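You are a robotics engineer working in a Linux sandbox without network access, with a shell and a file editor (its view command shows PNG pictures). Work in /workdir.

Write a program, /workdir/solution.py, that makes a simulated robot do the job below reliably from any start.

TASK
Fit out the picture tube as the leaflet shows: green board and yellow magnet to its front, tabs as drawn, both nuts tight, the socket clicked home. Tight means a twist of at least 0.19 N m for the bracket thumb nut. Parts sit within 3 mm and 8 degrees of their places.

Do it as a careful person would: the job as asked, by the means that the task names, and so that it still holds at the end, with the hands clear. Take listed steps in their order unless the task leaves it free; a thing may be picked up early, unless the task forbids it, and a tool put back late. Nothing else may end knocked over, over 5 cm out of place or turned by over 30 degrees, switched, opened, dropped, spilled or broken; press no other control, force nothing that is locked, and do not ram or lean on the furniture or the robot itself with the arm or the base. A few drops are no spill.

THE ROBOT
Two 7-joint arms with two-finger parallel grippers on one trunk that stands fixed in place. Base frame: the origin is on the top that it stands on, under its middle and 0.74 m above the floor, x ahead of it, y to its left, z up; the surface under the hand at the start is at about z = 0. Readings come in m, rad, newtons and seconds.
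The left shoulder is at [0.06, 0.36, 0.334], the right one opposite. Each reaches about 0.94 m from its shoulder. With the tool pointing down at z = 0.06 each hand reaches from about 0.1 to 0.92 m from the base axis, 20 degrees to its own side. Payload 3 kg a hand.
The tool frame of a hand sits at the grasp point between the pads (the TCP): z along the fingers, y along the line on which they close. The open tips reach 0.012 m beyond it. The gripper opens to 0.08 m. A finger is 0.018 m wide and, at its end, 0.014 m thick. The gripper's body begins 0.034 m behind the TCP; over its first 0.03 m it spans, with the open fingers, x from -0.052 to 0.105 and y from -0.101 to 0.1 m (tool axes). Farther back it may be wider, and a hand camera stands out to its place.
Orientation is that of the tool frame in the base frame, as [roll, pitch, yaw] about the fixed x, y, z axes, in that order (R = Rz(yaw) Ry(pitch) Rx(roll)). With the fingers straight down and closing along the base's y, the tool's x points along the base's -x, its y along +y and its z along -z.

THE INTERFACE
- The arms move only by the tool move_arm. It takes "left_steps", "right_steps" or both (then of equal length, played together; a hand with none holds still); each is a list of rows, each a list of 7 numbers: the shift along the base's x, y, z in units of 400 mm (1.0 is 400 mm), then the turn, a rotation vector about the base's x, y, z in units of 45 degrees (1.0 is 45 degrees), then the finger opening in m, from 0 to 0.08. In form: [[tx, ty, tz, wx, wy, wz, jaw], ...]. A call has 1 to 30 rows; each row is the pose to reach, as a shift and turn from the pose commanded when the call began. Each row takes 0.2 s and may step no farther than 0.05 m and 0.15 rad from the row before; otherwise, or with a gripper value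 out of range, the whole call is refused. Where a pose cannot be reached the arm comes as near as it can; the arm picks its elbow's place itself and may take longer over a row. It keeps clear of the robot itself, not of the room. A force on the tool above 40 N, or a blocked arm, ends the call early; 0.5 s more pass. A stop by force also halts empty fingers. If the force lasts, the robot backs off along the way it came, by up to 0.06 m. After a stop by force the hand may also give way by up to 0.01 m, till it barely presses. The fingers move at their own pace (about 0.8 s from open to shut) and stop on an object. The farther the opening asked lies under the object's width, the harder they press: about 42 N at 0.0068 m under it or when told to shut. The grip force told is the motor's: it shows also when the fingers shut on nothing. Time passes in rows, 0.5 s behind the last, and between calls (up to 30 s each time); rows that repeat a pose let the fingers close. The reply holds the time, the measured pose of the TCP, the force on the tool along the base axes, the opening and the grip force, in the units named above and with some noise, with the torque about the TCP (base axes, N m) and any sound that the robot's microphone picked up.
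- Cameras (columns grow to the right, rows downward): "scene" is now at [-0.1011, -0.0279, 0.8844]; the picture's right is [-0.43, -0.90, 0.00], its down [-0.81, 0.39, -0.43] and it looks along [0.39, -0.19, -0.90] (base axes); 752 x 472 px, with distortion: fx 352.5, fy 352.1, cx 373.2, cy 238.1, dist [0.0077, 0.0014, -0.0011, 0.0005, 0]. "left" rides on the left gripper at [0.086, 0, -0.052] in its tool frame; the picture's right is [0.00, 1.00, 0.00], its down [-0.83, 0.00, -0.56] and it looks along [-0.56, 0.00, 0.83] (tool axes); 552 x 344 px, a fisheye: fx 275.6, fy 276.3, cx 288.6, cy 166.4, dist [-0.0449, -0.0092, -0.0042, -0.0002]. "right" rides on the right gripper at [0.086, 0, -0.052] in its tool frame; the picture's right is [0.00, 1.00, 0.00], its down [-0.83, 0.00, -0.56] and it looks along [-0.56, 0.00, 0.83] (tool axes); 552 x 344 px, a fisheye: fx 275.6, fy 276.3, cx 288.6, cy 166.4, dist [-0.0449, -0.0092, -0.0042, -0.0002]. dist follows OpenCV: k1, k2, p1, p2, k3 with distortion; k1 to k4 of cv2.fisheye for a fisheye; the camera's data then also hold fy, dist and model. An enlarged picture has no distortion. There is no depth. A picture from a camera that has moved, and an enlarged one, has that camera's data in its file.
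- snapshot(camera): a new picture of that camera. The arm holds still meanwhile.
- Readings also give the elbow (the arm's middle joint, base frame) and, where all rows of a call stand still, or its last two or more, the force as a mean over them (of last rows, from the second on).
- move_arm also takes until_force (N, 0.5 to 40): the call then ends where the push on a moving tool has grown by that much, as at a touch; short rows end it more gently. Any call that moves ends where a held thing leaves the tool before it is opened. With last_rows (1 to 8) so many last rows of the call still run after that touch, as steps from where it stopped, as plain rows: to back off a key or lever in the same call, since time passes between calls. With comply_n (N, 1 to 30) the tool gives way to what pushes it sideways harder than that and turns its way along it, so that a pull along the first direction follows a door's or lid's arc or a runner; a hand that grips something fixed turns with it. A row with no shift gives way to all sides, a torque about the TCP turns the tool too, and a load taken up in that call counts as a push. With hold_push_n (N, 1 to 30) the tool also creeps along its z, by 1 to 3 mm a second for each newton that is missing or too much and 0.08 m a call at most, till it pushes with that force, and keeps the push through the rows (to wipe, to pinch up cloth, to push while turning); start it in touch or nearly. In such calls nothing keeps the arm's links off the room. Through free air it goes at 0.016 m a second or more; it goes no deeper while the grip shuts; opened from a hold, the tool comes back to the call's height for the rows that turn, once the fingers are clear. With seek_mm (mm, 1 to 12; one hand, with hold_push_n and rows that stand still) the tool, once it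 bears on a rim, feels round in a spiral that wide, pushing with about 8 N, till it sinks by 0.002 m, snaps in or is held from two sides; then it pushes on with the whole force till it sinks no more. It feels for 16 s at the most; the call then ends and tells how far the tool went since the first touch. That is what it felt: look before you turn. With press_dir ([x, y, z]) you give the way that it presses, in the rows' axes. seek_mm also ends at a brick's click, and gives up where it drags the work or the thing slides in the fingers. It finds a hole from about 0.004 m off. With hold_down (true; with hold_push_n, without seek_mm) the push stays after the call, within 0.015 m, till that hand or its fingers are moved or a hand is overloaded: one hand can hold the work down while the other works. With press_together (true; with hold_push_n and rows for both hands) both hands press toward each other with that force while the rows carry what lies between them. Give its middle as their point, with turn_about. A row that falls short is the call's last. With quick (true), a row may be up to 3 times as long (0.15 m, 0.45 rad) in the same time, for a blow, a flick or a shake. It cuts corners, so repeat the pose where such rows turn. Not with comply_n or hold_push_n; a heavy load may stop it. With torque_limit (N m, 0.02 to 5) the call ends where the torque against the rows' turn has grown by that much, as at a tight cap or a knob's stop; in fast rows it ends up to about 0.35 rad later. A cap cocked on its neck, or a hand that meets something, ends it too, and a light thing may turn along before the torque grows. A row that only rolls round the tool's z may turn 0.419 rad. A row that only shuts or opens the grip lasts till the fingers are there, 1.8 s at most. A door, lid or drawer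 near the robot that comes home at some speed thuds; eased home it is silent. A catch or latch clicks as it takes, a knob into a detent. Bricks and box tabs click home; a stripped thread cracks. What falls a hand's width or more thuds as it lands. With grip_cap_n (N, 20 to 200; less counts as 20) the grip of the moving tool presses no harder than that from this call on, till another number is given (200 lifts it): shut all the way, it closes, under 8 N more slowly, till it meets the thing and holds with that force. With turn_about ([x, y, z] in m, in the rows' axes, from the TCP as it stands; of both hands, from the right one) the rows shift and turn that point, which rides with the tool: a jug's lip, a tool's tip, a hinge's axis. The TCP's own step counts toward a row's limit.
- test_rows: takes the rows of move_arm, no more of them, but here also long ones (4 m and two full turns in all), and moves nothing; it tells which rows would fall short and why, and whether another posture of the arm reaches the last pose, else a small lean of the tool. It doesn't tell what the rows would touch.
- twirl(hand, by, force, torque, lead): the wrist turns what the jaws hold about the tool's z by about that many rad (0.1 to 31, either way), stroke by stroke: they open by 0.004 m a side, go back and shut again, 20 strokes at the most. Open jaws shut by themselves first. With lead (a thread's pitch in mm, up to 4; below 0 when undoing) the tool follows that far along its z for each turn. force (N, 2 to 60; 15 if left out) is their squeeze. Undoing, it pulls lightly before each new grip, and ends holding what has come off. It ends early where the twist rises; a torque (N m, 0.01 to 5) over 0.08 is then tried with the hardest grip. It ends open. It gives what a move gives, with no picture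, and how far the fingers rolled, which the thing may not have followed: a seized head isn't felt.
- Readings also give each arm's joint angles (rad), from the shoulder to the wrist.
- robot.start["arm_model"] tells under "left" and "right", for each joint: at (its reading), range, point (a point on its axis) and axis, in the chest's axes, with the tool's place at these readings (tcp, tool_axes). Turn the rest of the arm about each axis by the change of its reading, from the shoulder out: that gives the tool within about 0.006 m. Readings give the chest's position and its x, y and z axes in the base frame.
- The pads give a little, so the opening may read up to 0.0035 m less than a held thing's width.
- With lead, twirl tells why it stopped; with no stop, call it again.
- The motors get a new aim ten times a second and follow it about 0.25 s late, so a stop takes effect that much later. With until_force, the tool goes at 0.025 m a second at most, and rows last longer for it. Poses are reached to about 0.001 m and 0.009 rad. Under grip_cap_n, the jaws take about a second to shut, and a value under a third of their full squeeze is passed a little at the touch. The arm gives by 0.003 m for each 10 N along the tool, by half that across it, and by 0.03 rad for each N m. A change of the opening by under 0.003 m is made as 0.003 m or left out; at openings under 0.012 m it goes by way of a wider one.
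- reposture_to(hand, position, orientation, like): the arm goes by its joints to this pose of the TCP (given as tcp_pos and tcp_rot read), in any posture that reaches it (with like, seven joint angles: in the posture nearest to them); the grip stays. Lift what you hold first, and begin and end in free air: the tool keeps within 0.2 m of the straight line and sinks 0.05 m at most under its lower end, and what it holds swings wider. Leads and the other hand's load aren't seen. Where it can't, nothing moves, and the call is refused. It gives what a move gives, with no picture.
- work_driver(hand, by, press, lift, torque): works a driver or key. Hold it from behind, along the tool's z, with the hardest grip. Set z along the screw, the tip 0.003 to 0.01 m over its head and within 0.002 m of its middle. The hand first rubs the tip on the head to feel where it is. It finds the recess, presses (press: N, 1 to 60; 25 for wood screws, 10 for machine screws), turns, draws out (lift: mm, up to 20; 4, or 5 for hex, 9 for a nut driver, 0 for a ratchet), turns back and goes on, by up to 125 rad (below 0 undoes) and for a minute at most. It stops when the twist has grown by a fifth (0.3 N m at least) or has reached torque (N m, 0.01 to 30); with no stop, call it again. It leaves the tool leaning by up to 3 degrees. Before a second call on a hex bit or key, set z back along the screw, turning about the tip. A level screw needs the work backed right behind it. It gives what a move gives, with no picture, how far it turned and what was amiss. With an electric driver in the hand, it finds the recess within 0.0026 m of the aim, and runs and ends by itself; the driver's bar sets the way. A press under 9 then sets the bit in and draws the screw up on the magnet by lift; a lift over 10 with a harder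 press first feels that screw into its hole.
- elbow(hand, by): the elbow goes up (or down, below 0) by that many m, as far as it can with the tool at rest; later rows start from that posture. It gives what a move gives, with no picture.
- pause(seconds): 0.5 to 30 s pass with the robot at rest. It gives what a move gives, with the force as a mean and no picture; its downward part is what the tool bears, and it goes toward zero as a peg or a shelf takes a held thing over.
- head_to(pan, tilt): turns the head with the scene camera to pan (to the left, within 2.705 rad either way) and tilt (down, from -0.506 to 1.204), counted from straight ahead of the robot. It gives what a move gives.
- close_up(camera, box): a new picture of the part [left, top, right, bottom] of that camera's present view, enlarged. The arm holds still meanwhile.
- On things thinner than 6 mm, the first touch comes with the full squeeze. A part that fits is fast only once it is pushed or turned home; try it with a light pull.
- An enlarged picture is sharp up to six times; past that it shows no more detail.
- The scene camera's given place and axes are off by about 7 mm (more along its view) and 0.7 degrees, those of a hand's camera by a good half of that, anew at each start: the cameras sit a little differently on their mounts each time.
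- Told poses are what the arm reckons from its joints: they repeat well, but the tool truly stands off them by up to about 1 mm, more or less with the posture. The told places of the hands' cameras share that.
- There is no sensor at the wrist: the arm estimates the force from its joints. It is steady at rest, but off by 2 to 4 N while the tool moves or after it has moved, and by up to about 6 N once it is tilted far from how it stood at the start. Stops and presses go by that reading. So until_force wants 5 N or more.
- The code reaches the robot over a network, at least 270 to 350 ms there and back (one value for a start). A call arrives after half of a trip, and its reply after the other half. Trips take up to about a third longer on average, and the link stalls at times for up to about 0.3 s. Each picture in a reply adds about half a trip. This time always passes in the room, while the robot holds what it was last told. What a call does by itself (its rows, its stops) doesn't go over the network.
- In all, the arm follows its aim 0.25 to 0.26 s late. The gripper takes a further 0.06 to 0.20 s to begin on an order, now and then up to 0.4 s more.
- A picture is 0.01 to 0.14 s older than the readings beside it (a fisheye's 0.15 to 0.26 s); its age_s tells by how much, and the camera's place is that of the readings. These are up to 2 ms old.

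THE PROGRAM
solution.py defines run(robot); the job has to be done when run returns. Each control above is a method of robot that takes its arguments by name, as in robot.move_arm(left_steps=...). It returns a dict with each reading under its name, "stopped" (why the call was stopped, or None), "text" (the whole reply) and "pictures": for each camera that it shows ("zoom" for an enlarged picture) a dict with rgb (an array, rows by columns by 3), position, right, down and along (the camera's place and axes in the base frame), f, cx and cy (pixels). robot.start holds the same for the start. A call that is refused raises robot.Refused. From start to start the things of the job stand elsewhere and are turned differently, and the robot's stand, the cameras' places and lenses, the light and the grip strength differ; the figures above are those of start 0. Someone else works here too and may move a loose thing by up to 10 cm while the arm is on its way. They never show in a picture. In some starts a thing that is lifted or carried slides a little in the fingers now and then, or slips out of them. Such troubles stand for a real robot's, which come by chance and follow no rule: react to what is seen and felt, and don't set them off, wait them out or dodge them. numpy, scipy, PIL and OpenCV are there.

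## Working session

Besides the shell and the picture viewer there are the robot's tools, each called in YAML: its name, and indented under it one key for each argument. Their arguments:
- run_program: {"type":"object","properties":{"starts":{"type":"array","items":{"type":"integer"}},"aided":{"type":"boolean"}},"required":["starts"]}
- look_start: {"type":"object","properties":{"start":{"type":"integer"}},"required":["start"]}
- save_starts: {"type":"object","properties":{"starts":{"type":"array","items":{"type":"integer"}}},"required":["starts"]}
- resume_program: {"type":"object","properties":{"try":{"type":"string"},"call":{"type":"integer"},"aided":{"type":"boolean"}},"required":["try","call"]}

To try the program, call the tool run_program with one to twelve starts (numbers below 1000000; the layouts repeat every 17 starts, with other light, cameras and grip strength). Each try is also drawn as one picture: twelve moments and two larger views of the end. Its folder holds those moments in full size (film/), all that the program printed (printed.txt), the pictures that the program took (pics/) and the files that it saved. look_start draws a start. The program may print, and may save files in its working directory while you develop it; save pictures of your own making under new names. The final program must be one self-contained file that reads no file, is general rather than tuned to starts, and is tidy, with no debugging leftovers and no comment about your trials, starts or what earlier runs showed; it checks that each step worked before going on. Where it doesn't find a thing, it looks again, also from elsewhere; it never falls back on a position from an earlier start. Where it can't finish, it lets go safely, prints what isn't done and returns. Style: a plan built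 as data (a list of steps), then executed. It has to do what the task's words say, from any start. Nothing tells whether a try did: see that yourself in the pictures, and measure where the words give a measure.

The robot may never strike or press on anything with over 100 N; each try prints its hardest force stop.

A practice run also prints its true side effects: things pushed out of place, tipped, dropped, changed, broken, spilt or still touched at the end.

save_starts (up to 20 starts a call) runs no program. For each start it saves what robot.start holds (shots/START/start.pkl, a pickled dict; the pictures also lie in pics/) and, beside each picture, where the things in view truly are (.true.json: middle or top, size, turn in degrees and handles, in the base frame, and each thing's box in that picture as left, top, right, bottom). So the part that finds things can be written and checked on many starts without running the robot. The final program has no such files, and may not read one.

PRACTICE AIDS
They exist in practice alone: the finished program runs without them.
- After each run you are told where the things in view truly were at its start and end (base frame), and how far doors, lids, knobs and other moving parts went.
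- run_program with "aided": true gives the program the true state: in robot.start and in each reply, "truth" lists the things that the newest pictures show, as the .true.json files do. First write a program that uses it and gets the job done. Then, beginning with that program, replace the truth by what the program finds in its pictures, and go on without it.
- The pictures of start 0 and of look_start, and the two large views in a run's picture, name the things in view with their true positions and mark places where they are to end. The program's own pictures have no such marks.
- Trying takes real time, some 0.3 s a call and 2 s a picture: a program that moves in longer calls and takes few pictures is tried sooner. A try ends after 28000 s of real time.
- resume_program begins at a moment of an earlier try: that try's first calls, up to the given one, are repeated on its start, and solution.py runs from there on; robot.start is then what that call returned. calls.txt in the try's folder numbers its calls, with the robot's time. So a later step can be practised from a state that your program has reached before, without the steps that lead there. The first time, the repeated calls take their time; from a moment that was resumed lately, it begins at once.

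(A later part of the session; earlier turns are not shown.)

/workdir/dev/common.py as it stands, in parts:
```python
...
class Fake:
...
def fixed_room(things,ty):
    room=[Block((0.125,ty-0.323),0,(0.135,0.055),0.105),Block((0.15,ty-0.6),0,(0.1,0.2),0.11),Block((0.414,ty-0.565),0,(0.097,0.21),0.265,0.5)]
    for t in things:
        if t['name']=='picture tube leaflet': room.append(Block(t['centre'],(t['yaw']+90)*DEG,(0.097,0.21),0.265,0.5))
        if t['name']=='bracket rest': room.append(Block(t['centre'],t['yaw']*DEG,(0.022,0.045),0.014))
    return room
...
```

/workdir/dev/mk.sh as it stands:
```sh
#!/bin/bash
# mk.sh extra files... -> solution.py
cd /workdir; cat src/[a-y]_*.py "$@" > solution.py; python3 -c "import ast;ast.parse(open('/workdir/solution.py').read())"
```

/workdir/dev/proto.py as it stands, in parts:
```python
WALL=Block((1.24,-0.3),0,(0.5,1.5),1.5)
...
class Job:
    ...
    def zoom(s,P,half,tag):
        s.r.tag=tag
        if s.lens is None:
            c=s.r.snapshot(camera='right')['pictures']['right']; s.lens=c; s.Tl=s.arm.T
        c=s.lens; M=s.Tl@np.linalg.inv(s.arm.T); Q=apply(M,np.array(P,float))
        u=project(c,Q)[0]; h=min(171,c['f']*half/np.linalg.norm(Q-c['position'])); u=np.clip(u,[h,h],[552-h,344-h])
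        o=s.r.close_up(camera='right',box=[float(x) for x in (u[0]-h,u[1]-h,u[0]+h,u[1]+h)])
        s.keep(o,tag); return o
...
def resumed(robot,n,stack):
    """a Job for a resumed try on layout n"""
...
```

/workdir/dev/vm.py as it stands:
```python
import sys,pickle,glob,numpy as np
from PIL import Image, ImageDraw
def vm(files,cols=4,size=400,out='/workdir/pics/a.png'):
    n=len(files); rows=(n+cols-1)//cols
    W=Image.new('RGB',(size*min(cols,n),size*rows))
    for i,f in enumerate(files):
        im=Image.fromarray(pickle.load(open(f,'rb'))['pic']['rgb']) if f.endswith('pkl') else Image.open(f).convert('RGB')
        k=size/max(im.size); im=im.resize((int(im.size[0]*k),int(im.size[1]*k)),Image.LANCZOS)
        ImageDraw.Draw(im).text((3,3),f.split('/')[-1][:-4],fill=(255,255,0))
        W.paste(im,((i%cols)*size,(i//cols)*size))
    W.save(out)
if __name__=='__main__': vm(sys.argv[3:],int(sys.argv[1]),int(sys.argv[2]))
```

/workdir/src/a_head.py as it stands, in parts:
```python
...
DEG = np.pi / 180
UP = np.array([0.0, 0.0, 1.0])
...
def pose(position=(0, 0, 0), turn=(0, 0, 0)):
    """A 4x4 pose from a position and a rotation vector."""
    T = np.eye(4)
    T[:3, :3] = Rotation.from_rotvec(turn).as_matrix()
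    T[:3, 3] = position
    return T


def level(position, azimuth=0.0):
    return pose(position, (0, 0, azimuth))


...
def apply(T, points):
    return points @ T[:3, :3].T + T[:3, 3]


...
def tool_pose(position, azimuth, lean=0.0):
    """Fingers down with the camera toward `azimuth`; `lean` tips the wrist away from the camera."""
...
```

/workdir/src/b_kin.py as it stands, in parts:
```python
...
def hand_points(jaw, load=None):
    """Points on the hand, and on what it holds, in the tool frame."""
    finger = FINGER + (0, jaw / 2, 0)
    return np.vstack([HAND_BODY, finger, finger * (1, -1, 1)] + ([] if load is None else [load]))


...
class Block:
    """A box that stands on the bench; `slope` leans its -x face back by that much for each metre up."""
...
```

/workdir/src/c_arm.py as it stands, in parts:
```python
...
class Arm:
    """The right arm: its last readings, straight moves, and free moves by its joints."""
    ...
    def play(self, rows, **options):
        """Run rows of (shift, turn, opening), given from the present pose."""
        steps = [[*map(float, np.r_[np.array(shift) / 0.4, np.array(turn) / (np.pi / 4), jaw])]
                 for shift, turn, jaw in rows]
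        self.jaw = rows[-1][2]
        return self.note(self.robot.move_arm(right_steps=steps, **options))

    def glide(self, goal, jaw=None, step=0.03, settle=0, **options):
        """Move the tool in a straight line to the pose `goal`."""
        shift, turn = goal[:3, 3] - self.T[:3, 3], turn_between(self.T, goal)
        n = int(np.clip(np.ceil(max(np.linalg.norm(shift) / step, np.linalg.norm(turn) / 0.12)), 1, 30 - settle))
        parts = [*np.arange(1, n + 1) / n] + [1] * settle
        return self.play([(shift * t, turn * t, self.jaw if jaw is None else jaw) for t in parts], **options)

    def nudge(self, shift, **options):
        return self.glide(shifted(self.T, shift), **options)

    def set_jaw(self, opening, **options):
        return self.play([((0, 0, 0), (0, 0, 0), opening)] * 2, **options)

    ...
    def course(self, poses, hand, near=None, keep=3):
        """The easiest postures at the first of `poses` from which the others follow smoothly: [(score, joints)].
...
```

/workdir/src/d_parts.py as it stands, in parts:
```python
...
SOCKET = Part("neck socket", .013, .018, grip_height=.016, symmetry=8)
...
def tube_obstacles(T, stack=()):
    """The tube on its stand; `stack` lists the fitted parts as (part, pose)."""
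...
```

resume_program:
  try: "026_start15"
  call: 261
  aided: true

```text
start 15: the program ran to its end; ended at 712 s after 126 calls; force stops 0; side effects: pt socket is still touched; picture: runs/027_start15/film.png
truly, at the start (base frame, m): rubber cushion ring middle [0.294, -0.23, 0.004], turned 54.0 degrees; deflection yoke middle [0.266, -0.306, 0.016], turned -91.0 degrees; yoke bracket middle [0.224, -0.584, 0.017], turned 7.0 degrees; red centring ring middle [0.306, -0.137, 0.004], turned -54.0 degrees; blue centring ring middle [0.366, -0.227, 0.004], turned 73.0 degrees; focus magnet middle [0.166, -0.137, 0.007], turned -115.0 degrees; ion trap middle [0.353, -0.296, 0.005], turned 81.0 degrees; bracket thumb nut middle [0.336, -0.581, 0.007], turned -172.0 degrees; bracket thumb nut middle [0.174, -0.661, 0.007], turned -92.0 degrees; neck socket middle [0.391, -0.546, 0.009], turned -86.0 degrees; picture tube leaflet middle [0.568, -0.399, 0.133], turned -103.0 degrees; picture tube middle [0.257, -0.45, 0.086], turned -90.0 degrees; bracket rest middle [0.224, -0.584, 0.007], turned -83.0 degrees; turret leaflet middle [0.564, 0.18, 0.133], turned -90.0 degrees; tall glass tube middle [0.229, -0.748, 0.053], turned -90.0 degrees; detent star middle [0.32, -0.04, 0.006], turned -90.0 degrees
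truly, at the end (base frame, m): deflection yoke middle [0.257, -0.451, 0.092], turned -89.0 degrees; yoke bracket middle [0.257, -0.451, 0.111], turned 90.0 degrees; red centring ring middle [0.252, -0.446, 0.117], turned -139.0 degrees; blue centring ring middle [0.252, -0.456, 0.125], turned -43.0 degrees; focus magnet middle [0.257, -0.451, 0.136], turned -160.0 degrees; ion trap middle [0.252, -0.451, 0.148], turned -86.0 degrees; bracket thumb nut middle [0.257, -0.517, 0.12], turned -26.0 degrees; bracket thumb nut middle [0.258, -0.385, 0.12], turned -118.0 degrees; neck socket middle [0.258, -0.452, 0.189], turned 140.0 degrees; picture tube middle [0.257, -0.451, 0.086], turned -91.0 degrees; bracket rest middle [0.224, -0.584, 0.007], turned -83.0 degrees; green channel strip middle [0.324, 0.34, 0.039], turned -90.0 degrees; picture tube leaflet middle [0.569, -0.4, 0.133], turned -103.0 degrees; brown channel strip middle [0.324, 0.3, 0.039], turned -90.0 degrees; tall glass tube middle [0.229, -0.748, 0.053], turned -90.0 degrees; white channel strip middle [0.274, 0.34, 0.039], turned -90.0 degrees
34, -1.05, 2.73, -1.8, -0.04, -0.06]  stops so far: 1
   #103 repost t=681 (3.7) p=[0.2184, -0.1011, 0.0785] w=0.0251 F=[-1.9, 1.8, 1.4] Tz=0.12 q=[2.43, 0.58, -1.4, 2.72, -2.03, -0.29, 0.04]  stops so far: 1
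   #104 move_a t=682 (3.0) p=[0.2196, -0.1005, 0.0312] w=0.0251 F=[0.5, 2.2, 0.7] Tz=-0.04  stops so far: 1
   #105 move_a t=684 (2.8) p=[0.2194, -0.1015, 0.0192] w=0.0251 F=[-0.4, 2.3, 1.8] Tz=0.06  stops so far: 1
   #106 move_a t=685 (3.0) p=[0.2189, -0.1015, 0.019] w=0.0420 F=[0.2, 2.0, 1.8] Tz=0.0  stops so far: 1
   #107 move_a t=686 (2.2) p=[0.219, -0.1013, 0.0789] w=0.0420 F=[1.0, 1.9, 0.0] Tz=0.05  stops so far: 1
   #108 move_a t=688 (1.8) p=[0.2193, -0.1015, 0.0788] w=0.0420 F=[1.0, 1.6, 0.0] Tz=0.02  stops so far: 1
   #109 repost t=690 (2.9) p=[0.3172, 0.0085, 0.1561] w=0.0420 F=[-0.6, 3.7, 1.9] Tz=0.03 q=[2.43, 0.34, -1.54, 2.78, -0.73, -0.21, -0.26]  stops so far: 1
   #110 repost t=693 (3.4) p=[0.4053, -0.0789, 0.1582] w=0.0420 F=[1.4, 1.2, -1.1] Tz=0.19 q=[2.38, 0.03, -1.59, 2.8, 0.44, -0.06, -0.44]  stops so far: 1
   #111 repost t=695 (3.4) p=[0.3289, -0.1505, 0.084] w=0.0420 F=[-2.2, 2.5, 0.9] Tz=0.1 q=[2.35, -0.33, -1.7, 2.83, 1.48, 0.06, -0.51]  stops so far: 1
   #112 repost t=698 (3.3) p=[0.2198, -0.1031, 0.0784] w=0.0420 F=[4.1, 3.1, -1.6] Tz=0.27 q=[2.37, -0.56, -1.78, 2.86, 2.57, 0.27, -0.55]  stops so far: 1
   #113 close_up pre_neck
   #114 move_a t=699 (1.7) p=[0.2208, -0.1033, 0.0293] w=0.0420 F=[1.1, 3.6, 1.5] Tz=0.31  stops so far: 1
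   #115 move_a t=701 (1.6) p=[0.2194, -0.1023, 0.0184] w=0.0420 F=[0.6, 2.4, -0.9] Tz=0.2  stops so far: 1
   #116 move_a t=702 (2.3) p=[0.2196, -0.1025, 0.0185] w=0.0247 F=[0.4, 2.2, -0.8] Tz=0.18  stops so far: 1
   #117 move_a t=703 (2.4) p=[0.2201, -0.1027, 0.0782] w=0.0247 F=[-0.9, 2.7, -1.6] Tz=0.18  stops so far: 1
   #118 repost t=705 (3.5) p=[0.3113, -0.1185, 0.0914] w=0.0247 F=[-1.3, 1.2, -2.1] Tz=0.08 q=[2.28, -0.32, -1.75, 2.83, 2.32, 0.44, -0.4]  stops so far: 1
   #119 repost t=707 (6.2) p=[0.4592, -0.2735, 0.1632] w=0.0247 F=[-0.3, 5.5, 0.4] Tz=0.05 q=[1.7, 0.39, -1.72, 2.69, 1.53, 1.15, -0.56]  stops so far: 1
   #120 repost t=710 (5.2) p=[0.2819, -0.4715, 0.1977] w=0.0247 F=[1.7, 1.7, -2.3] Tz=0.18 q=[1.16, 1.06, -1.7, 2.57, 0.7, 1.85, -0.66]  stops so far: 1
   #121 close_up beside_socket
   #122 move_a t=711 (2.1) p=[0.2592, -0.4528, 0.1986] w=0.0247 F=[0.3, 2.5, -0.6] Tz=0.09  stops so far: 1
   #123 close_up over_socket
Grip(side=0, lean=0.7853981633974483, slide=0.0)
```

```bash
cd /workdir; grep -v "repost\|close_up" runs/027_start15/printed.txt | cut -c1-200 | head -90; grep -n "stop" runs/027_start15/printed.txt | head -3 | cut -c1-400; python3 dev/vm.py 5 380 runs/027_start15/v*{pre,beside,done,over_socket}*.pkl
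```

```text
   #1 move_a t=524 (1.0) p=[0.2586, -0.3846, 0.1515] w=0.0338 F=[0.5, 0.5, -1.4] Tz=-0.02 
red centring ring direct 0.21748309828473109 Grip(side=np.float64(0.6708974719915162), lean=0.6981317007977318, slide=0.0) 0.21748309828473109
   #2 move_a t=525 (1.5) p=[0.2586, -0.3846, 0.1516] w=0.0498 F=[0.5, 0.4, -1.0] Tz=0.0 
   #7 snapshot pre_centring
   #9 move_a t=535 (1.7) p=[0.3124, -0.1308, 0.0276] w=0.0498 F=[2.8, 0.6, -0.5] Tz=-0.37 
   #10 move_a t=536 (1.3) p=[0.3122, -0.1309, 0.0167] w=0.0498 F=[2.6, 0.1, 0.7] Tz=-0.1 
   #11 move_a t=538 (2.2) p=[0.3123, -0.131, 0.0168] w=0.0325 F=[1.6, 0.3, 0.4] Tz=-0.09 
   #12 move_a t=539 (2.7) p=[0.3119, -0.1309, 0.076] w=0.0325 F=[1.8, -1.2, 0.6] Tz=-0.31 
   #15 move_a t=543 (2.1) p=[0.2595, -0.4507, 0.1958] w=0.0325 F=[1.1, -0.5, 0.1] Tz=-0.14 
   #17 move_a t=547 (6.1) p=[0.2594, -0.4513, 0.1353] w=0.0325 F=[0.4, 0.7, 0.6] Tz=-0.06 
  underside at 0.11932237819539339 low 0.11905503960651971
   #19 move_a t=549 (2.2) p=[0.2594, -0.4514, 0.1354] w=0.0503 F=[0.2, 0.5, 0.9] Tz=-0.06 
   #20 move_a t=551 (1.8) p=[0.2585, -0.4519, 0.1959] w=0.0503 F=[-1.1, -0.1, -1.4] Tz=-0.03 
  truth [([0.252, -0.446, 0.117], -139.0, 0, [0.113, 0.121])]
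blue centring ring direct 0.19326299177273884 Grip(side=np.float64(-0.7253659296039476), lean=0.7853981633974483, slide=0.0) 0.19326299177273884
   #22 move_a t=552 (1.7) p=[0.2586, -0.452, 0.1957] w=0.0503 F=[-0.9, -0.6, -1.4] Tz=-0.06 
   #27 move_a t=560 (1.5) p=[0.3578, -0.2236, 0.0277] w=0.0503 F=[2.2, 1.7, 1.6] Tz=-0.25 
   #28 move_a t=561 (1.4) p=[0.3589, -0.2225, 0.0158] w=0.0503 F=[3.2, 2.0, 0.8] Tz=-0.33 
   #29 move_a t=562 (2.1) p=[0.3588, -0.2226, 0.0158] w=0.0323 F=[3.1, 1.7, 1.0] Tz=-0.31 
   #30 move_a t=564 (3.0) p=[0.3585, -0.2225, 0.0764] w=0.0323 F=[3.3, -0.4, 0.1] Tz=-0.26 
   #33 move_a t=569 (2.9) p=[0.2595, -0.4506, 0.1959] w=0.0323 F=[1.1, -1.4, -4.1] Tz=-0.19 
   #35 move_a t=573 (9.2) p=[0.2592, -0.4505, 0.1373] w=0.0323 F=[2.8, 0.0, 2.1] Tz=0.08 stopped in row 13 (right hand): the force on the tool changed by as much as was asked; the commanded pose now l
  underside at 0.12145075759508248 low 0.121
   #37 move_a t=575 (3.9) p=[0.2591, -0.4505, 0.1373] w=0.0503 F=[2.7, 0.2, 1.4] Tz=0.06 
   #38 move_a t=576 (1.2) p=[0.2596, -0.4508, 0.1958] w=0.0503 F=[1.7, -1.9, -0.9] Tz=-0.35 
  truth [([0.252, -0.456, 0.125], -43.0, 0, [0.121, 0.129])]
focus magnet direct 0.23663184777299257 Grip(side=0, lean=0.7853981633974483, slide=0.0) 0.23663184777299257
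   #40 move_a t=579 (1.7) p=[0.2595, -0.4508, 0.1955] w=0.0614 F=[2.0, -1.8, -0.5] Tz=-0.36 
   #44 move_a t=585 (1.3) p=[0.1675, -0.1365, 0.0276] w=0.0614 F=[-0.1, 1.0, 1.7] Tz=0.0 
   #45 move_a t=586 (2.1) p=[0.1677, -0.136, 0.0162] w=0.0614 F=[2.0, -0.3, 2.0] Tz=-0.15 
   #46 move_a t=588 (3.1) p=[0.1675, -0.1357, 0.0163] w=0.0441 F=[1.6, -0.3, 1.2] Tz=-0.21 
   #47 move_a t=590 (2.2) p=[0.1678, -0.1358, 0.076] w=0.0441 F=[1.9, 0.1, -1.2] Tz=-0.31 
   #50 move_a t=594 (2.4) p=[0.2589, -0.451, 0.1963] w=0.0441 F=[1.6, 0.1, -1.0] Tz=-0.14 
   #52 move_a t=598 (8.2) p=[0.2595, -0.4518, 0.1455] w=0.0441 F=[2.0, -0.5, 1.1] Tz=-0.06 stopped in row 12 (right hand): the force on the tool changed by as much as was asked; the commanded pose now
  underside at 0.12965075759508246 low 0.129
   #54 move_a t=600 (4.1) p=[0.2594, -0.4518, 0.1455] w=0.0610 F=[1.7, -0.5, 0.5] Tz=-0.06 
   #55 move_a t=601 (1.7) p=[0.2599, -0.4515, 0.196] w=0.0610 F=[1.2, 1.2, -1.3] Tz=0.02 
  truth [([0.257, -0.451, 0.136], -160.0, 0, [0.129, 0.143])]
ion trap direct 0.04552968276795841 Grip(side=np.float64(-0.41993331050493987), lean=0.6108652381980153, slide=0.0) 0.1945392544892782
 by way 0.18754355373441572 Grip(side=0.3490658503988659, lean=0.3490658503988659, slide=0.0)
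   #57 move_a t=605 (3.4) p=[0.2598, -0.4514, 0.1958] w=0.0450 F=[1.1, 0.9, -0.9] Tz=-0.01 
   #62 move_a t=614 (1.5) p=[0.3469, -0.2952, 0.0269] w=0.0450 F=[0.8, 1.6, 0.4] Tz=0.07 
   #63 move_a t=615 (3.2) p=[0.3483, -0.2948, 0.0208] w=0.0450 F=[1.6, 1.0, 2.1] Tz=0.03 stopped in row 1 (right hand): the arm was blocked; the commanded pose is now the measured one the right forear
   #64 move_a t=617 (8.4) p=[0.3482, -0.2949, 0.0209] w=0.0272 F=[1.6, 1.2, 2.4] Tz=0.03  stops so far: 1
   #65 move_a t=618 (6.0) p=[0.3483, -0.2955, 0.0807] w=0.0272 F=[0.7, 2.1, 1.9] Tz=-0.01  stops so far: 1
   #68 move_a t=624 (2.4) p=[0.3474, -0.2936, 0.0274] w=0.0272 F=[1.6, 0.3, 2.2] Tz=-0.09  stops so far: 1
   #69 move_a t=625 (2.9) p=[0.3468, -0.2944, 0.0201] w=0.0272 F=[1.3, 1.6, 0.6] Tz=0.05 stopped in row 1 (right hand): the force on the tool changed by as much as was asked; the commanded pose now li
   #70 move_a t=626 (1.9) p=[0.3468, -0.2944, 0.0201] w=0.0450 F=[1.8, 1.6, 0.1] Tz=0.02  stops so far: 1
   #71 move_a t=628 (1.9) p=[0.3469, -0.2941, 0.0808] w=0.0450 F=[-0.3, 1.7, 0.9] Tz=-0.03  stops so far: 1
   #72 move_a t=629 (1.5) p=[0.3469, -0.2941, 0.0805] w=0.0450 F=[-0.2, 1.8, 0.8] Tz=-0.03  stops so far: 1
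   #76 move_a t=635 (1.7) p=[0.3483, -0.2925, 0.0273] w=0.0450 F=[2.8, 1.5, 2.2] Tz=-0.28  stops so far: 1
   #77 move_a t=636 (1.9) p=[0.3468, -0.2932, 0.0156] w=0.0450 F=[0.6, 0.2, 1.3] Tz=-0.16  stops so far: 1
   #78 move_a t=638 (2.2) p=[0.3468, -0.2933, 0.0155] w=0.0279 F=[0.6, 0.2, 1.1] Tz=-0.15  stops so far: 1
   #79 move_a t=639 (2.4) p=[0.3465, -0.2932, 0.0758] w=0.0279 F=[2.5, 2.0, -0.1] Tz=-0.25  stops so far: 1
   #82 move_a t=643 (2.3) p=[0.2595, -0.4506, 0.1955] w=0.0279 F=[1.4, 1.4, -0.8] Tz=-0.02  stops so far: 1
   #84 move_a t=646 (8.1) p=[0.2596, -0.4507, 0.1584] w=0.0279 F=[1.0, 1.2, -0.3] Tz=0.08 stopped in row 9 (right hand): the force on the tool changed by as much as was asked; the commanded pose now l
  underside at 0.14255075759508248 low 0.143
   #86 move_a t=648 (6.5) p=[0.2594, -0.4508, 0.1584] w=0.0450 F=[0.9, 1.2, -1.0] Tz=0.11  stops so far: 1
   #87 move_a t=649 (1.4) p=[0.2597, -0.451, 0.1958] w=0.0450 F=[1.8, 1.8, -1.4] Tz=0.06  stops so far: 1
  truth [([0.252, -0.451, 0.148], -86.0, 0, [0.143, 0.153])]
neck socket direct 0 None 0.17806013033663678
 by way 0.17806013033663678 Grip(side=0.0, lean=0.3490658503988659, slide=0.0)
   #89 move_a t=654 (4.3) p=[0.2598, -0.451, 0.1958] w=0.0420 F=[1.4, 1.7, -1.2] Tz=0.04  stops so far: 1
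   #93 move_a t=660 (1.4) p=[0.392, -0.5457, 0.0312] w=0.0420 F=[1.5, 0.0, 1.6] Tz=-0.16  stops so far: 1
   #94 move_a t=661 (1.8) p=[0.3913, -0.5455, 0.0188] w=0.0420 F=[0.6, 1.7, 4.0] Tz=0.05  stops so far: 1
   #95 move_a t=662 (2.7) p=[0.3915, -0.5456, 0.0187] w=0.0251 F=[1.4, 1.0, 3.6] Tz=0.15  stops so far: 1
   #96 move_a t=664 (2.4) p=[0.3916, -0.5461, 0.078] w=0.0251 F=[1.1, 1.1, 0.2] Tz=0.07  stops so far: 1
   #104 move_a t=682 (3.0) p=[0.2196, -0.1005, 0.0312] w=0.0251 F=[0.5, 2.2, 0.7] Tz=-0.04  stops so far: 1
   #105 move_a t=684 (2.8) p=[0.2194, -0.1015, 0.0192] w=0.0251 F=[-0.4, 2.3, 1.8] Tz=0.06  stops so far: 1
   #106 move_a t=685 (3.0) p=[0.2189, -0.1015, 0.019] w=0.0420 F=[0.2, 2.0, 1.8] Tz=0.0  stops so far: 1
   #107 move_a t=686 (2.2) p=[0.219, -0.1013, 0.0789] w=0.0420 F=[1.0, 1.9, 0.0] Tz=0.05  stops so far: 1
   #108 move_a t=688 (1.8) p=[0.2193, -0.1015, 0.0788] w=0.0420 F=[1.0, 1.6, 0.0] Tz=0.02  stops so far: 1
   #114 move_a t=699 (1.7) p=[0.2208, -0.1033, 0.0293] w=0.0420 F=[1.1, 3.6, 1.5] Tz=0.31  stops so far: 1
   #115 move_a t=701 (1.6) p=[0.2194, -0.1023, 0.0184] w=0.0420 F=[0.6, 2.4, -0.9] Tz=0.2  stops so far: 1
   #116 move_a t=702 (2.3) p=[0.2196, -0.1025, 0.0185] w=0.0247 F=[0.4, 2.2, -0.8] Tz=0.18  stops so far: 1
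   #117 move_a t=703 (2.4) p=[0.2201, -0.1027, 0.0782] w=0.0247 F=[-0.9, 2.7, -1.6] Tz=0.18  stops so far: 1
   #122 move_a t=711 (2.1) p=[0.2592, -0.4528, 0.1986] w=0.0247 F=[0.3, 2.5, -0.6] Tz=0.09  stops so far: 1
Grip(side=0, lean=0.7853981633974483, slide=0.0)
39:   #35 move_a t=573 (9.2) p=[0.2592, -0.4505, 0.1373] w=0.0323 F=[2.8, 0.0, 2.1] Tz=0.08 stopped in row 13 (right hand): the force on the tool changed by as much as was asked; the commanded pose now lies on the row's line, as far along as the tool got stopped in row 13 (right hand): the force on the tool changed by as much as was asked; the commanded pose now lies on the row's line, as far alon
59:   #52 move_a t=598 (8.2) p=[0.2595, -0.4518, 0.1455] w=0.0441 F=[2.0, -0.5, 1.1] Tz=-0.06 stopped in row 12 (right hand): the force on the tool changed by as much as was asked; the commanded pose now lies on the row's line, as far along as the tool got stopped in row 12 (right hand): the force on the tool changed by as much as was asked; the commanded pose now lies on the row's line, as far al
74:   #63 move_a t=615 (3.2) p=[0.3483, -0.2948, 0.0208] w=0.0450 F=[1.6, 1.0, 2.1] Tz=0.03 stopped in row 1 (right hand): the arm was blocked; the commanded pose is now the measured one the right forearm leant on something, up to 10 N stops so far: 1 stopped in row 1 (right hand): the arm was blocked; the commanded pose is now the measured one
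```

View /workdir/pics/a.png

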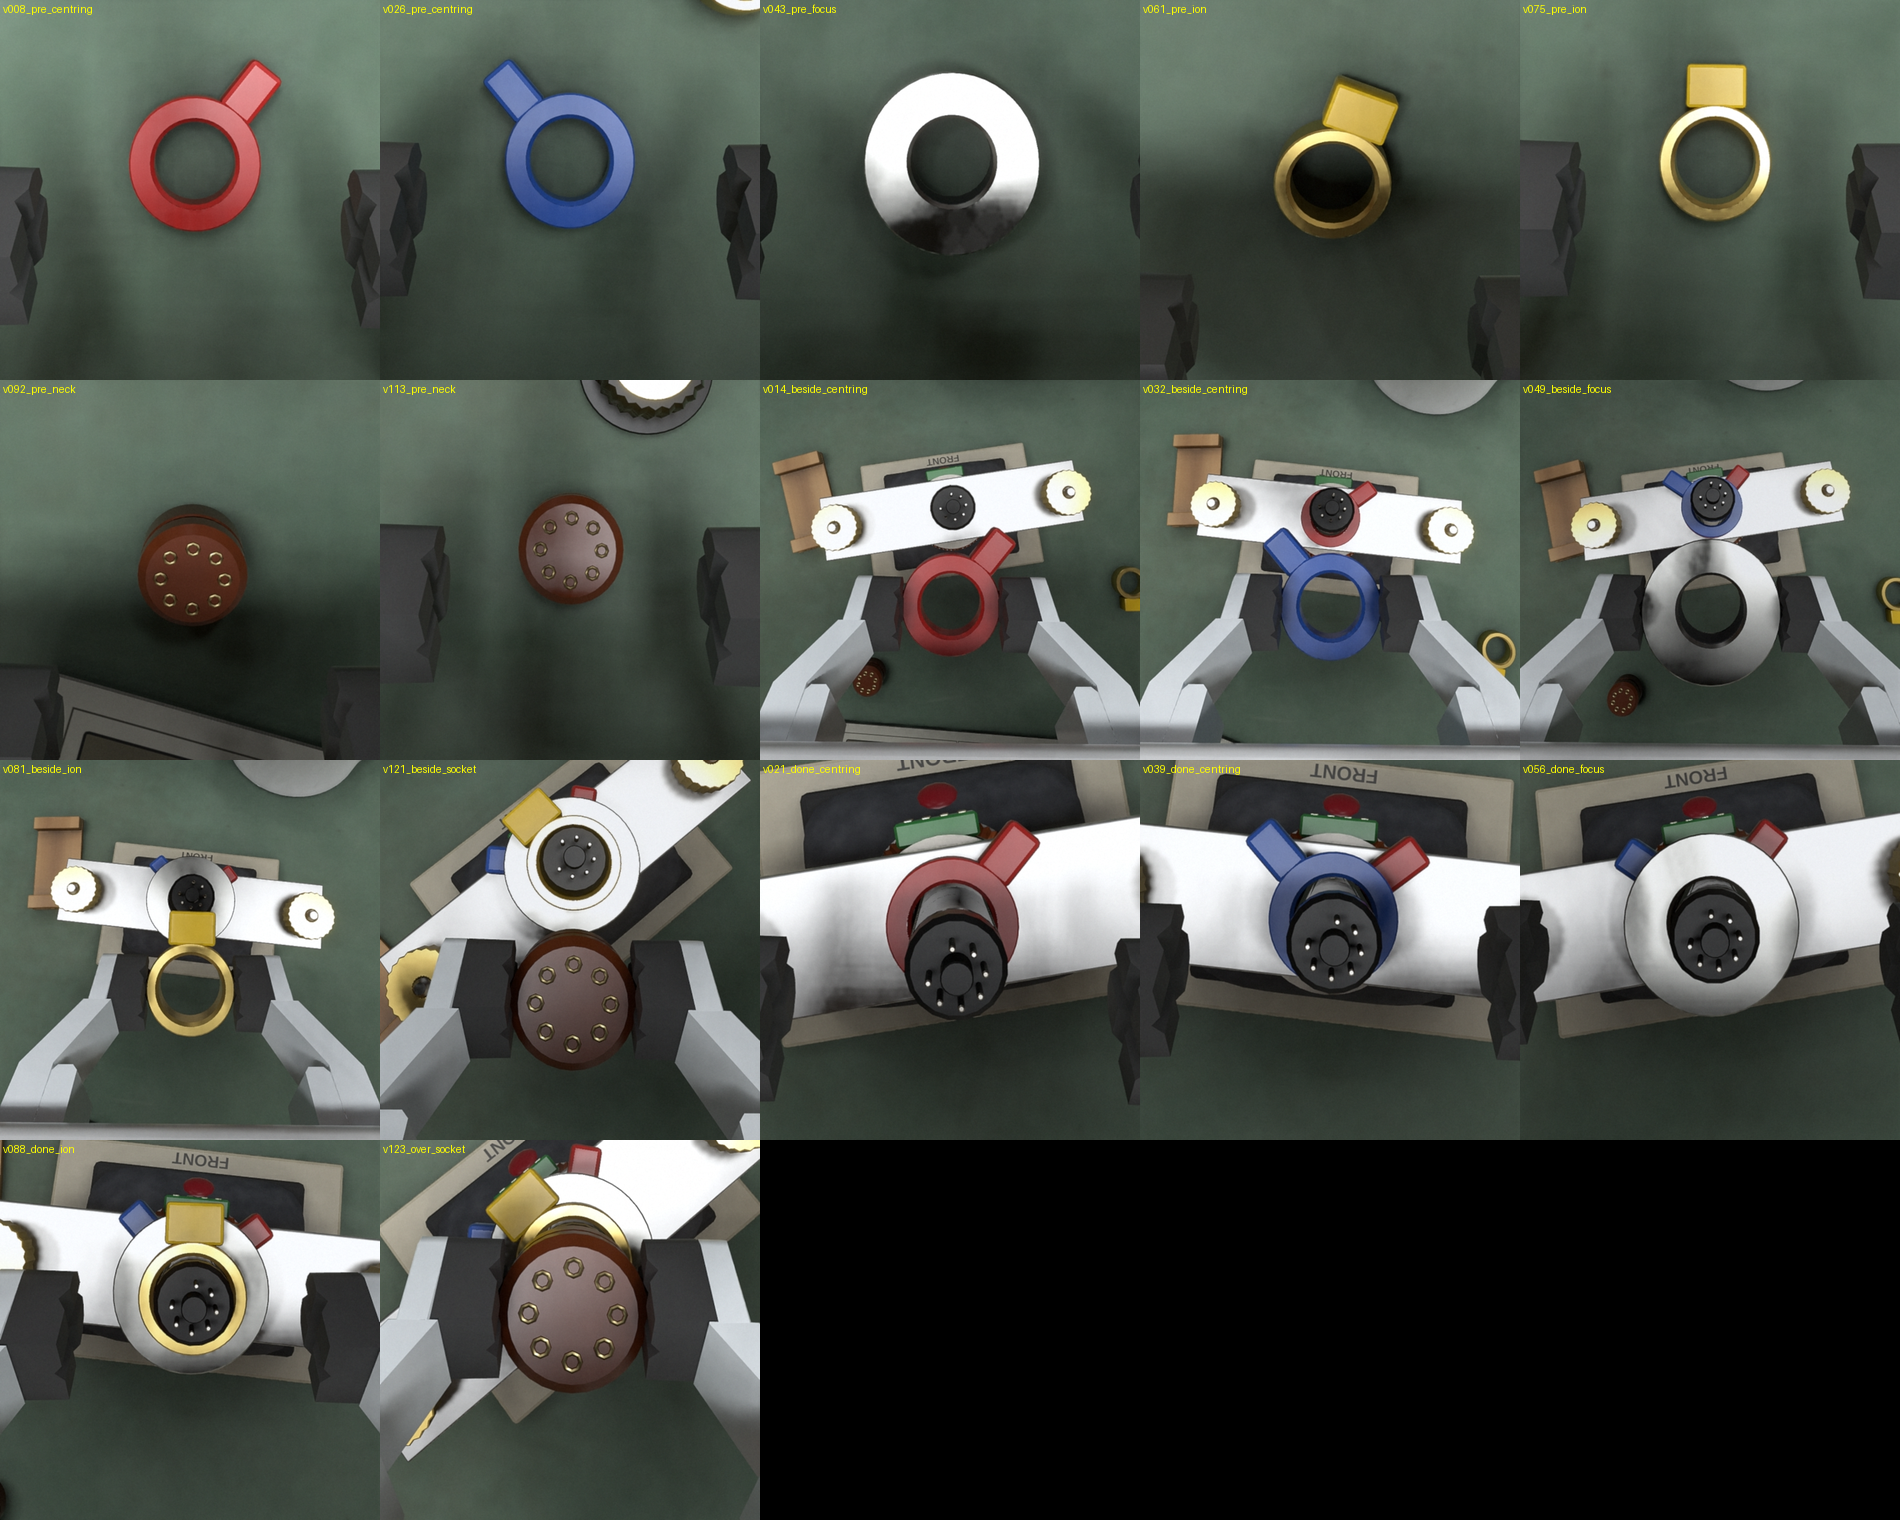

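```bash
cd /workdir; tail -2 runs/027_start15/calls.txt; cat > dev/r3.py <<'E'
def run(robot):
    J=resumed(robot,15,[]); A=J.arm; A.jaw=0
    def tr(tag):
        o=J.zoom((0.257,-0.451,0.175),0.035,tag); print([(t['centre'],t['yaw'],t['tilt'],t['foot_top_z']) for t in o['truth'] if t['name'] in (SOCKET.name,'picture tube')])
    def turn(a):
        c=np.array([0.258,-0.452,0]); A.glide(pose(c,UP*a)@pose(-c)@A.T)
    A.nudge(np.array([-0.0007,0.001,0])); turn(-6*DEG); tr('a')
    A.nudge(-UP*0.03,until_force=8,step=0.005); tr('b')
    for k in range(12):
        r=A.play([(-UP*0.0015,(0,0,0),0)]*3); print(r['right_mean force'])
        if r['right_mean force'][2]>30 or A.stopped: break
        if 'click' in r['text']: tr('click')
    tr('c')
    for k in range(16):
        r=A.play([(UP*0.0015,(0,0,0),0)]*3); print(r['right_mean force'])
        if r['right_mean force'][2]<-6 or A.stopped: break
    tr('d'); A.set_jaw(0.04); A.nudge(UP*0.03); tr('e')
E
dev/mk.sh dev/log.py dev/proto.py dev/r3.py
```

```text
383 711.0 s move_arm
384 711.3 s close_up
```

resume_program:
  try: "027_start15"
  call: 387
  aided: true

```text
refused: call: 1 to 384 in that try
```

resume_program:
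  try: "027_start15"
  call: 384
  aided: true

```text
start 15: the program ran to its end; ended at 742 s after 27 calls; force stops 0; side effects: none; picture: runs/028_start15/film.png
truly, at the start (base frame, m): rubber cushion ring middle [0.294, -0.23, 0.004], turned 54.0 degrees; deflection yoke middle [0.266, -0.306, 0.016], turned -91.0 degrees; yoke bracket middle [0.224, -0.584, 0.017], turned 7.0 degrees; red centring ring middle [0.306, -0.137, 0.004], turned -54.0 degrees; blue centring ring middle [0.366, -0.227, 0.004], turned 73.0 degrees; focus magnet middle [0.166, -0.137, 0.007], turned -115.0 degrees; ion trap middle [0.353, -0.296, 0.005], turned 81.0 degrees; bracket thumb nut middle [0.336, -0.581, 0.007], turned -172.0 degrees; bracket thumb nut middle [0.174, -0.661, 0.007], turned -92.0 degrees; neck socket middle [0.391, -0.546, 0.009], turned -86.0 degrees; picture tube leaflet middle [0.568, -0.399, 0.133], turned -103.0 degrees; picture tube middle [0.257, -0.45, 0.086], turned -90.0 degrees; bracket rest middle [0.224, -0.584, 0.007], turned -83.0 degrees; turret leaflet middle [0.564, 0.18, 0.133], turned -90.0 degrees; tall glass tube middle [0.229, -0.748, 0.053], turned -90.0 degrees; detent star middle [0.32, -0.04, 0.006], turned -90.0 degrees
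truly, at the end (base frame, m): deflection yoke middle [0.257, -0.451, 0.092], turned -90.0 degrees; yoke bracket middle [0.257, -0.451, 0.111], turned 90.0 degrees; red centring ring middle [0.252, -0.446, 0.117], turned -139.0 degrees; blue centring ring middle [0.252, -0.456, 0.125], turned -43.0 degrees; focus magnet middle [0.257, -0.451, 0.136], turned -160.0 degrees; ion trap middle [0.252, -0.451, 0.148], turned -87.0 degrees; bracket thumb nut middle [0.256, -0.517, 0.12], turned -26.0 degrees; bracket thumb nut middle [0.258, -0.385, 0.12], turned -118.0 degrees; neck socket middle [0.257, -0.451, 0.173], turned 134.0 degrees; picture tube middle [0.257, -0.451, 0.086], turned -91.0 degrees; bracket rest middle [0.224, -0.584, 0.007], turned -83.0 degrees; green channel strip middle [0.324, 0.34, 0.039], turned -90.0 degrees; brown channel strip middle [0.324, 0.3, 0.039], turned -90.0 degrees; picture tube leaflet middle [0.569, -0.4, 0.133], turned -103.0 degrees; tall glass tube middle [0.229, -0.748, 0.053], turned -90.0 degrees; white channel strip middle [0.274, 0.34, 0.039], turned -90.0 degrees
, 2.95, -1.23]
   #8 move_a t=718 (5.7) p=[0.2585, -0.4517, 0.1852] w=0.0247 F=[0.0, 3.4, -1.2] Tz=0.12  stops so far: 1
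[-0.2, 3.64, -1.27]
   #9 move_a t=720 (5.9) p=[0.2587, -0.4519, 0.1836] w=0.0247 F=[0.3, 3.1, 1.6] Tz=0.19  stops so far: 1
[0.24, 3.19, 1.47]
   #10 move_a t=721 (5.4) p=[0.2587, -0.452, 0.1835] w=0.0247 F=[0.0, 3.6, 4.3] Tz=0.19  stops so far: 1
[-0.15, 3.76, 4.36]
   #11 move_a t=722 (6.4) p=[0.2584, -0.4519, 0.1824] w=0.0247 F=[1.9, 1.9, 7.6] Tz=0.25  heard: snap stops so far: 1
[1.69, 1.91, 7.73]
   #12 move_a t=724 (6.2) p=[0.2584, -0.4519, 0.1824] w=0.0247 F=[1.0, 2.8, 11.4] Tz=0.25  stops so far: 1
[1.26, 2.96, 11.35]
   #13 move_a t=725 (7.8) p=[0.2584, -0.4519, 0.1823] w=0.0247 F=[0.2, 4.6, 19.3] Tz=0.22  stops so far: 1
[0.22, 4.32, 19.42]
   #14 move_a t=726 (7.5) p=[0.2584, -0.4519, 0.1823] w=0.0247 F=[0.0, 5.2, 23.5] Tz=0.23  stops so far: 1
[-0.21, 5.13, 23.35]
   #15 move_a t=728 (7.9) p=[0.2584, -0.4519, 0.1822] w=0.0247 F=[-0.9, 6.3, 31.2] Tz=0.23  stops so far: 1
[-1.01, 6.58, 31.35]
   #16 close_up c
[([0.257, -0.451, 0.173], 134.0, 0, [0.164, 0.182]), ([0.257, -0.451, 0.086], -91.0, 0, [0.0, 0.172])]
   #17 move_a t=730 (9.1) p=[0.2585, -0.4519, 0.1822] w=0.0247 F=[0.5, 5.1, 23.4] Tz=0.26  stops so far: 1
[0.12, 5.19, 23.65]
   #18 move_a t=731 (8.8) p=[0.2585, -0.452, 0.1822] w=0.0247 F=[0.8, 4.0, 19.2] Tz=0.29  stops so far: 1
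[0.99, 4.17, 19.28]
   #19 move_a t=732 (9.1) p=[0.2585, -0.452, 0.1822] w=0.0247 F=[2.0, 2.4, 11.2] Tz=0.27  stops so far: 1
[2.0, 2.55, 11.1]
   #20 move_a t=734 (9.1) p=[0.2585, -0.452, 0.1822] w=0.0247 F=[2.4, 1.8, 7.0] Tz=0.27  stops so far: 1
[2.48, 1.73, 7.08]
   #21 move_a t=735 (8.7) p=[0.2586, -0.452, 0.1822] w=0.0247 F=[3.6, 0.5, -0.6] Tz=0.28  stops so far: 1
[3.51, 0.33, -0.9]
   #22 move_a t=737 (8.5) p=[0.2586, -0.452, 0.1822] w=0.0247 F=[3.6, -0.4, -5.1] Tz=0.25  stops so far: 1
[3.87, -0.41, -4.82]
   #23 move_a t=738 (7.8) p=[0.2582, -0.4518, 0.1824] w=0.0247 F=[4.3, -1.3, -12.3] Tz=0.2  stops so far: 1
[4.06, -1.26, -12.23]
   #24 close_up d
[([0.257, -0.451, 0.173], 134.0, 0, [0.164, 0.182]), ([0.257, -0.451, 0.086], -91.0, 0, [0.0, 0.172])]
   #25 move_a t=741 (10.9) p=[0.2583, -0.4522, 0.1822] w=0.0397 F=[2.1, 2.4, 0.8] Tz=0.22  stops so far: 1
   #26 move_a t=742 (1.3) p=[0.2576, -0.4516, 0.2149] w=0.0397 F=[0.4, -0.6, -0.6] Tz=0.12  stops so far: 1
   #27 close_up e
[([0.257, -0.451, 0.173], 134.0, 0, [0.164, 0.182]), ([0.257, -0.451, 0.086], -91.0, 0, [0.0, 0.172])]
```

```bash
cd /workdir; cat >> dev/common.py <<'E'
def load(f): return pickle.load(open(f,'rb'))
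E
cat > dev/t13.py <<'E'
exec(open('/workdir/dev/common.py').read())
A=Arm(Fake(0)); WALL=Block((1.24,-0.3),0,(0.5,1.5),1.5)
A.space.room=[WALL,Block((0.64,-0.3),0,(0.5,1.5),0.28)]
for p,az,l in [((0.33,y,0.33),180,25) for y in (-0.68,-0.46,-0.24,-0.02)]+[((0.56,y,0.35),0,0) for y in (-0.15,-0.55)]+[((0.4,-0.85,0.35),a,0) for a in (-90,-45,0)]:
    c=A.course([tool_pose(p,az*DEG,l*DEG)],hand_points(0.08),A.joints); print(p,az,l,[(round(s,3),q.round(1).tolist()) for s,q in c][:2])
for ty in (-.25,-.35,-.45):
    tube=level((0.257,ty,0),np.pi); A.space.room=fixed_room([],ty)+tube_obstacles(tube)+[WALL,Block((0.54,ty+0.05),0,(0.1,0.25),0.27,0.45)]
    for az,l,d in [(180,35,.11),(110,30,.16),(250,30,.16),(90,10,.16),(270,10,.16),(0,0,.16),(0,15,.16),(180,10,.14)]:
        T=tool_pose((0,0,0),az*DEG,l*DEG); cam=apply(T,np.array([.086,0,-.052])); ax=T[:3,:3]@np.array([-.5,0,.866])
        T[:3,3]=np.array([0.257,ty,0.164])-ax*d-cam
        c=A.course([T],hand_points(0.08)); print(ty,az,l,T[:3,3],[(round(s,3),q.round(1).tolist()) for s,q in c][:1])
E
OMP_NUM_THREADS=1 python3 dev/t13.py
```

```text
(0.33, -0.68, 0.33) 180 25 [(np.float64(0.268), [0.7, -0.8, -1.2, 2.2, -0.8, 1.8, -0.2]), (np.float64(0.264), [0.0, -0.3, -0.7, 2.3, -0.4, 1.5, -0.5])]
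(0.33, -0.46, 0.33) 180 25 [(np.float64(0.239), [-0.0, -0.5, -0.2, 2.6, -0.2, 1.6, -0.1]), (np.float64(0.23), [-0.8, -0.6, 0.5, 2.6, 0.1, 1.5, -0.5])]
(0.33, -0.24, 0.33) 180 25 [(np.float64(0.233), [1.4, -0.9, -0.9, 2.5, -0.3, 1.6, 0.9]), (np.float64(0.233), [-0.6, -0.8, 0.8, 2.5, 0.5, 1.7, -0.1])]
(0.33, -0.02, 0.33) 180 25 [(np.float64(0.259), [1.5, -0.2, -0.7, 2.2, 0.2, 1.4, 0.8]), (np.float64(0.243), [-0.9, 0.6, 1.9, 2.2, -0.2, 1.4, 1.2])]
(0.56, -0.15, 0.35) 0 0 [(np.float64(0.269), [0.7, -0.0, -0.3, 2.1, -0.0, 1.1, -2.7]), (np.float64(0.268), [1.8, -0.1, -1.3, 2.1, -0.1, 1.1, -2.6])]
(0.56, -0.55, 0.35) 0 0 [(np.float64(0.248), [1.3, -0.8, -1.4, 2.0, -0.8, 1.4, -2.9]), (np.float64(0.229), [-1.8, 0.9, 1.8, 2.0, -0.8, 1.4, -2.9])]
(0.4, -0.85, 0.35) -90 0 [(np.float64(0.288), [1.0, -0.5, -1.7, 1.8, -0.5, 1.3, -2.2]), (np.float64(0.285), [-1.4, 0.2, 0.5, 1.9, -0.1, 1.2, -2.5])]
(0.4, -0.85, 0.35) -45 0 [(np.float64(0.261), [1.0, -0.8, -1.5, 1.8, -0.8, 1.5, -2.8]), (np.float64(0.222), [-2.2, 0.5, 1.4, 1.8, -0.5, 1.3, -3.0])]
(0.4, -0.85, 0.35) 0 0 [(np.float64(0.215), [0.2, 1.1, -1.7, 1.8, 1.1, 1.6, 1.5]), (np.float64(0.199), [1.1, -1.3, -1.2, 1.7, -1.3, 1.8, -3.4])]
-0.25 180 35 [ 0.307 -0.25   0.182] [(np.float64(0.239), [1.7, -1.2, -1.5, 2.6, -0.8, 1.6, 1.1])]
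-0.25 110 30 [ 0.274 -0.296  0.236] [(np.float64(0.027), [2.4, 1.1, -2.5, 3.0, 0.9, 1.6, 0.5])]
-0.25 250 30 [ 0.274 -0.204  0.236] [(np.float64(0.23), [-1.7, 0.5, 2.5, 2.7, -0.5, 1.4, -0.1])]
-0.25 90 10 [ 0.257 -0.271  0.248] []
-0.25 270 10 [ 0.257 -0.229  0.248] [(np.float64(0.13), [-1.4, 1.6, 2.1, 2.9, -1.0, 1.9, 0.0])]
-0.25 0 0 [ 0.251 -0.25   0.251] []
-0.25 0 15 [ 0.229 -0.25   0.246] []
-0.25 180 10 [ 0.285 -0.25   0.229] [(np.float64(0.151), [1.5, -1.5, -1.1, 2.9, -0.9, 1.6, 1.3])]
-0.35 180 35 [ 0.307 -0.35   0.182] [(np.float64(0.236), [-1.8, 1.2, 1.7, 2.7, -0.8, 1.7, 0.9])]
-0.35 110 30 [ 0.274 -0.396  0.236] [(np.float64(0.17), [1.7, 1.2, -2.2, 2.9, 0.9, 1.9, 0.0])]
-0.35 250 30 [ 0.274 -0.304  0.236] [(np.float64(0.189), [1.5, -1.1, -0.9, 2.9, -0.8, 1.8, 0.0])]
-0.35 90 10 [ 0.257 -0.371  0.248] []
-0.35 270 10 [ 0.257 -0.329  0.248] []
-0.35 0 0 [ 0.251 -0.35   0.251] []
-0.35 0 15 [ 0.229 -0.35   0.246] []
-0.35 180 10 [ 0.285 -0.35   0.229] [(np.float64(0.067), [0.9, -1.3, -1.0, 3.0, -0.8, 1.5, 0.8])]
-0.45 180 35 [ 0.307 -0.45   0.182] [(np.float64(0.235), [1.5, 1.2, -1.7, 2.7, 0.8, 1.6, -1.0])]
-0.45 110 30 [ 0.274 -0.496  0.236] [(np.float64(0.234), [-2.0, -1.2, 1.2, 2.7, 0.9, 1.9, -0.4])]
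-0.45 250 30 [ 0.274 -0.404  0.236] [(np.float64(0.04), [0.8, -1.0, -0.7, 3.0, -0.9, 1.6, -0.5])]
-0.45 90 10 [ 0.257 -0.471  0.248] [(np.float64(0.094), [-1.7, -1.6, 1.0, 2.9, 1.0, 1.9, 0.0])]
-0.45 270 10 [ 0.257 -0.429  0.248] []
-0.45 0 0 [ 0.251 -0.45   0.251] []
-0.45 0 15 [ 0.229 -0.45   0.246] []
-0.45 180 10 [ 0.285 -0.45   0.229] [(np.float64(0.12), [0.6, -1.3, -1.0, 2.9, -0.9, 1.6, 0.4])]
```

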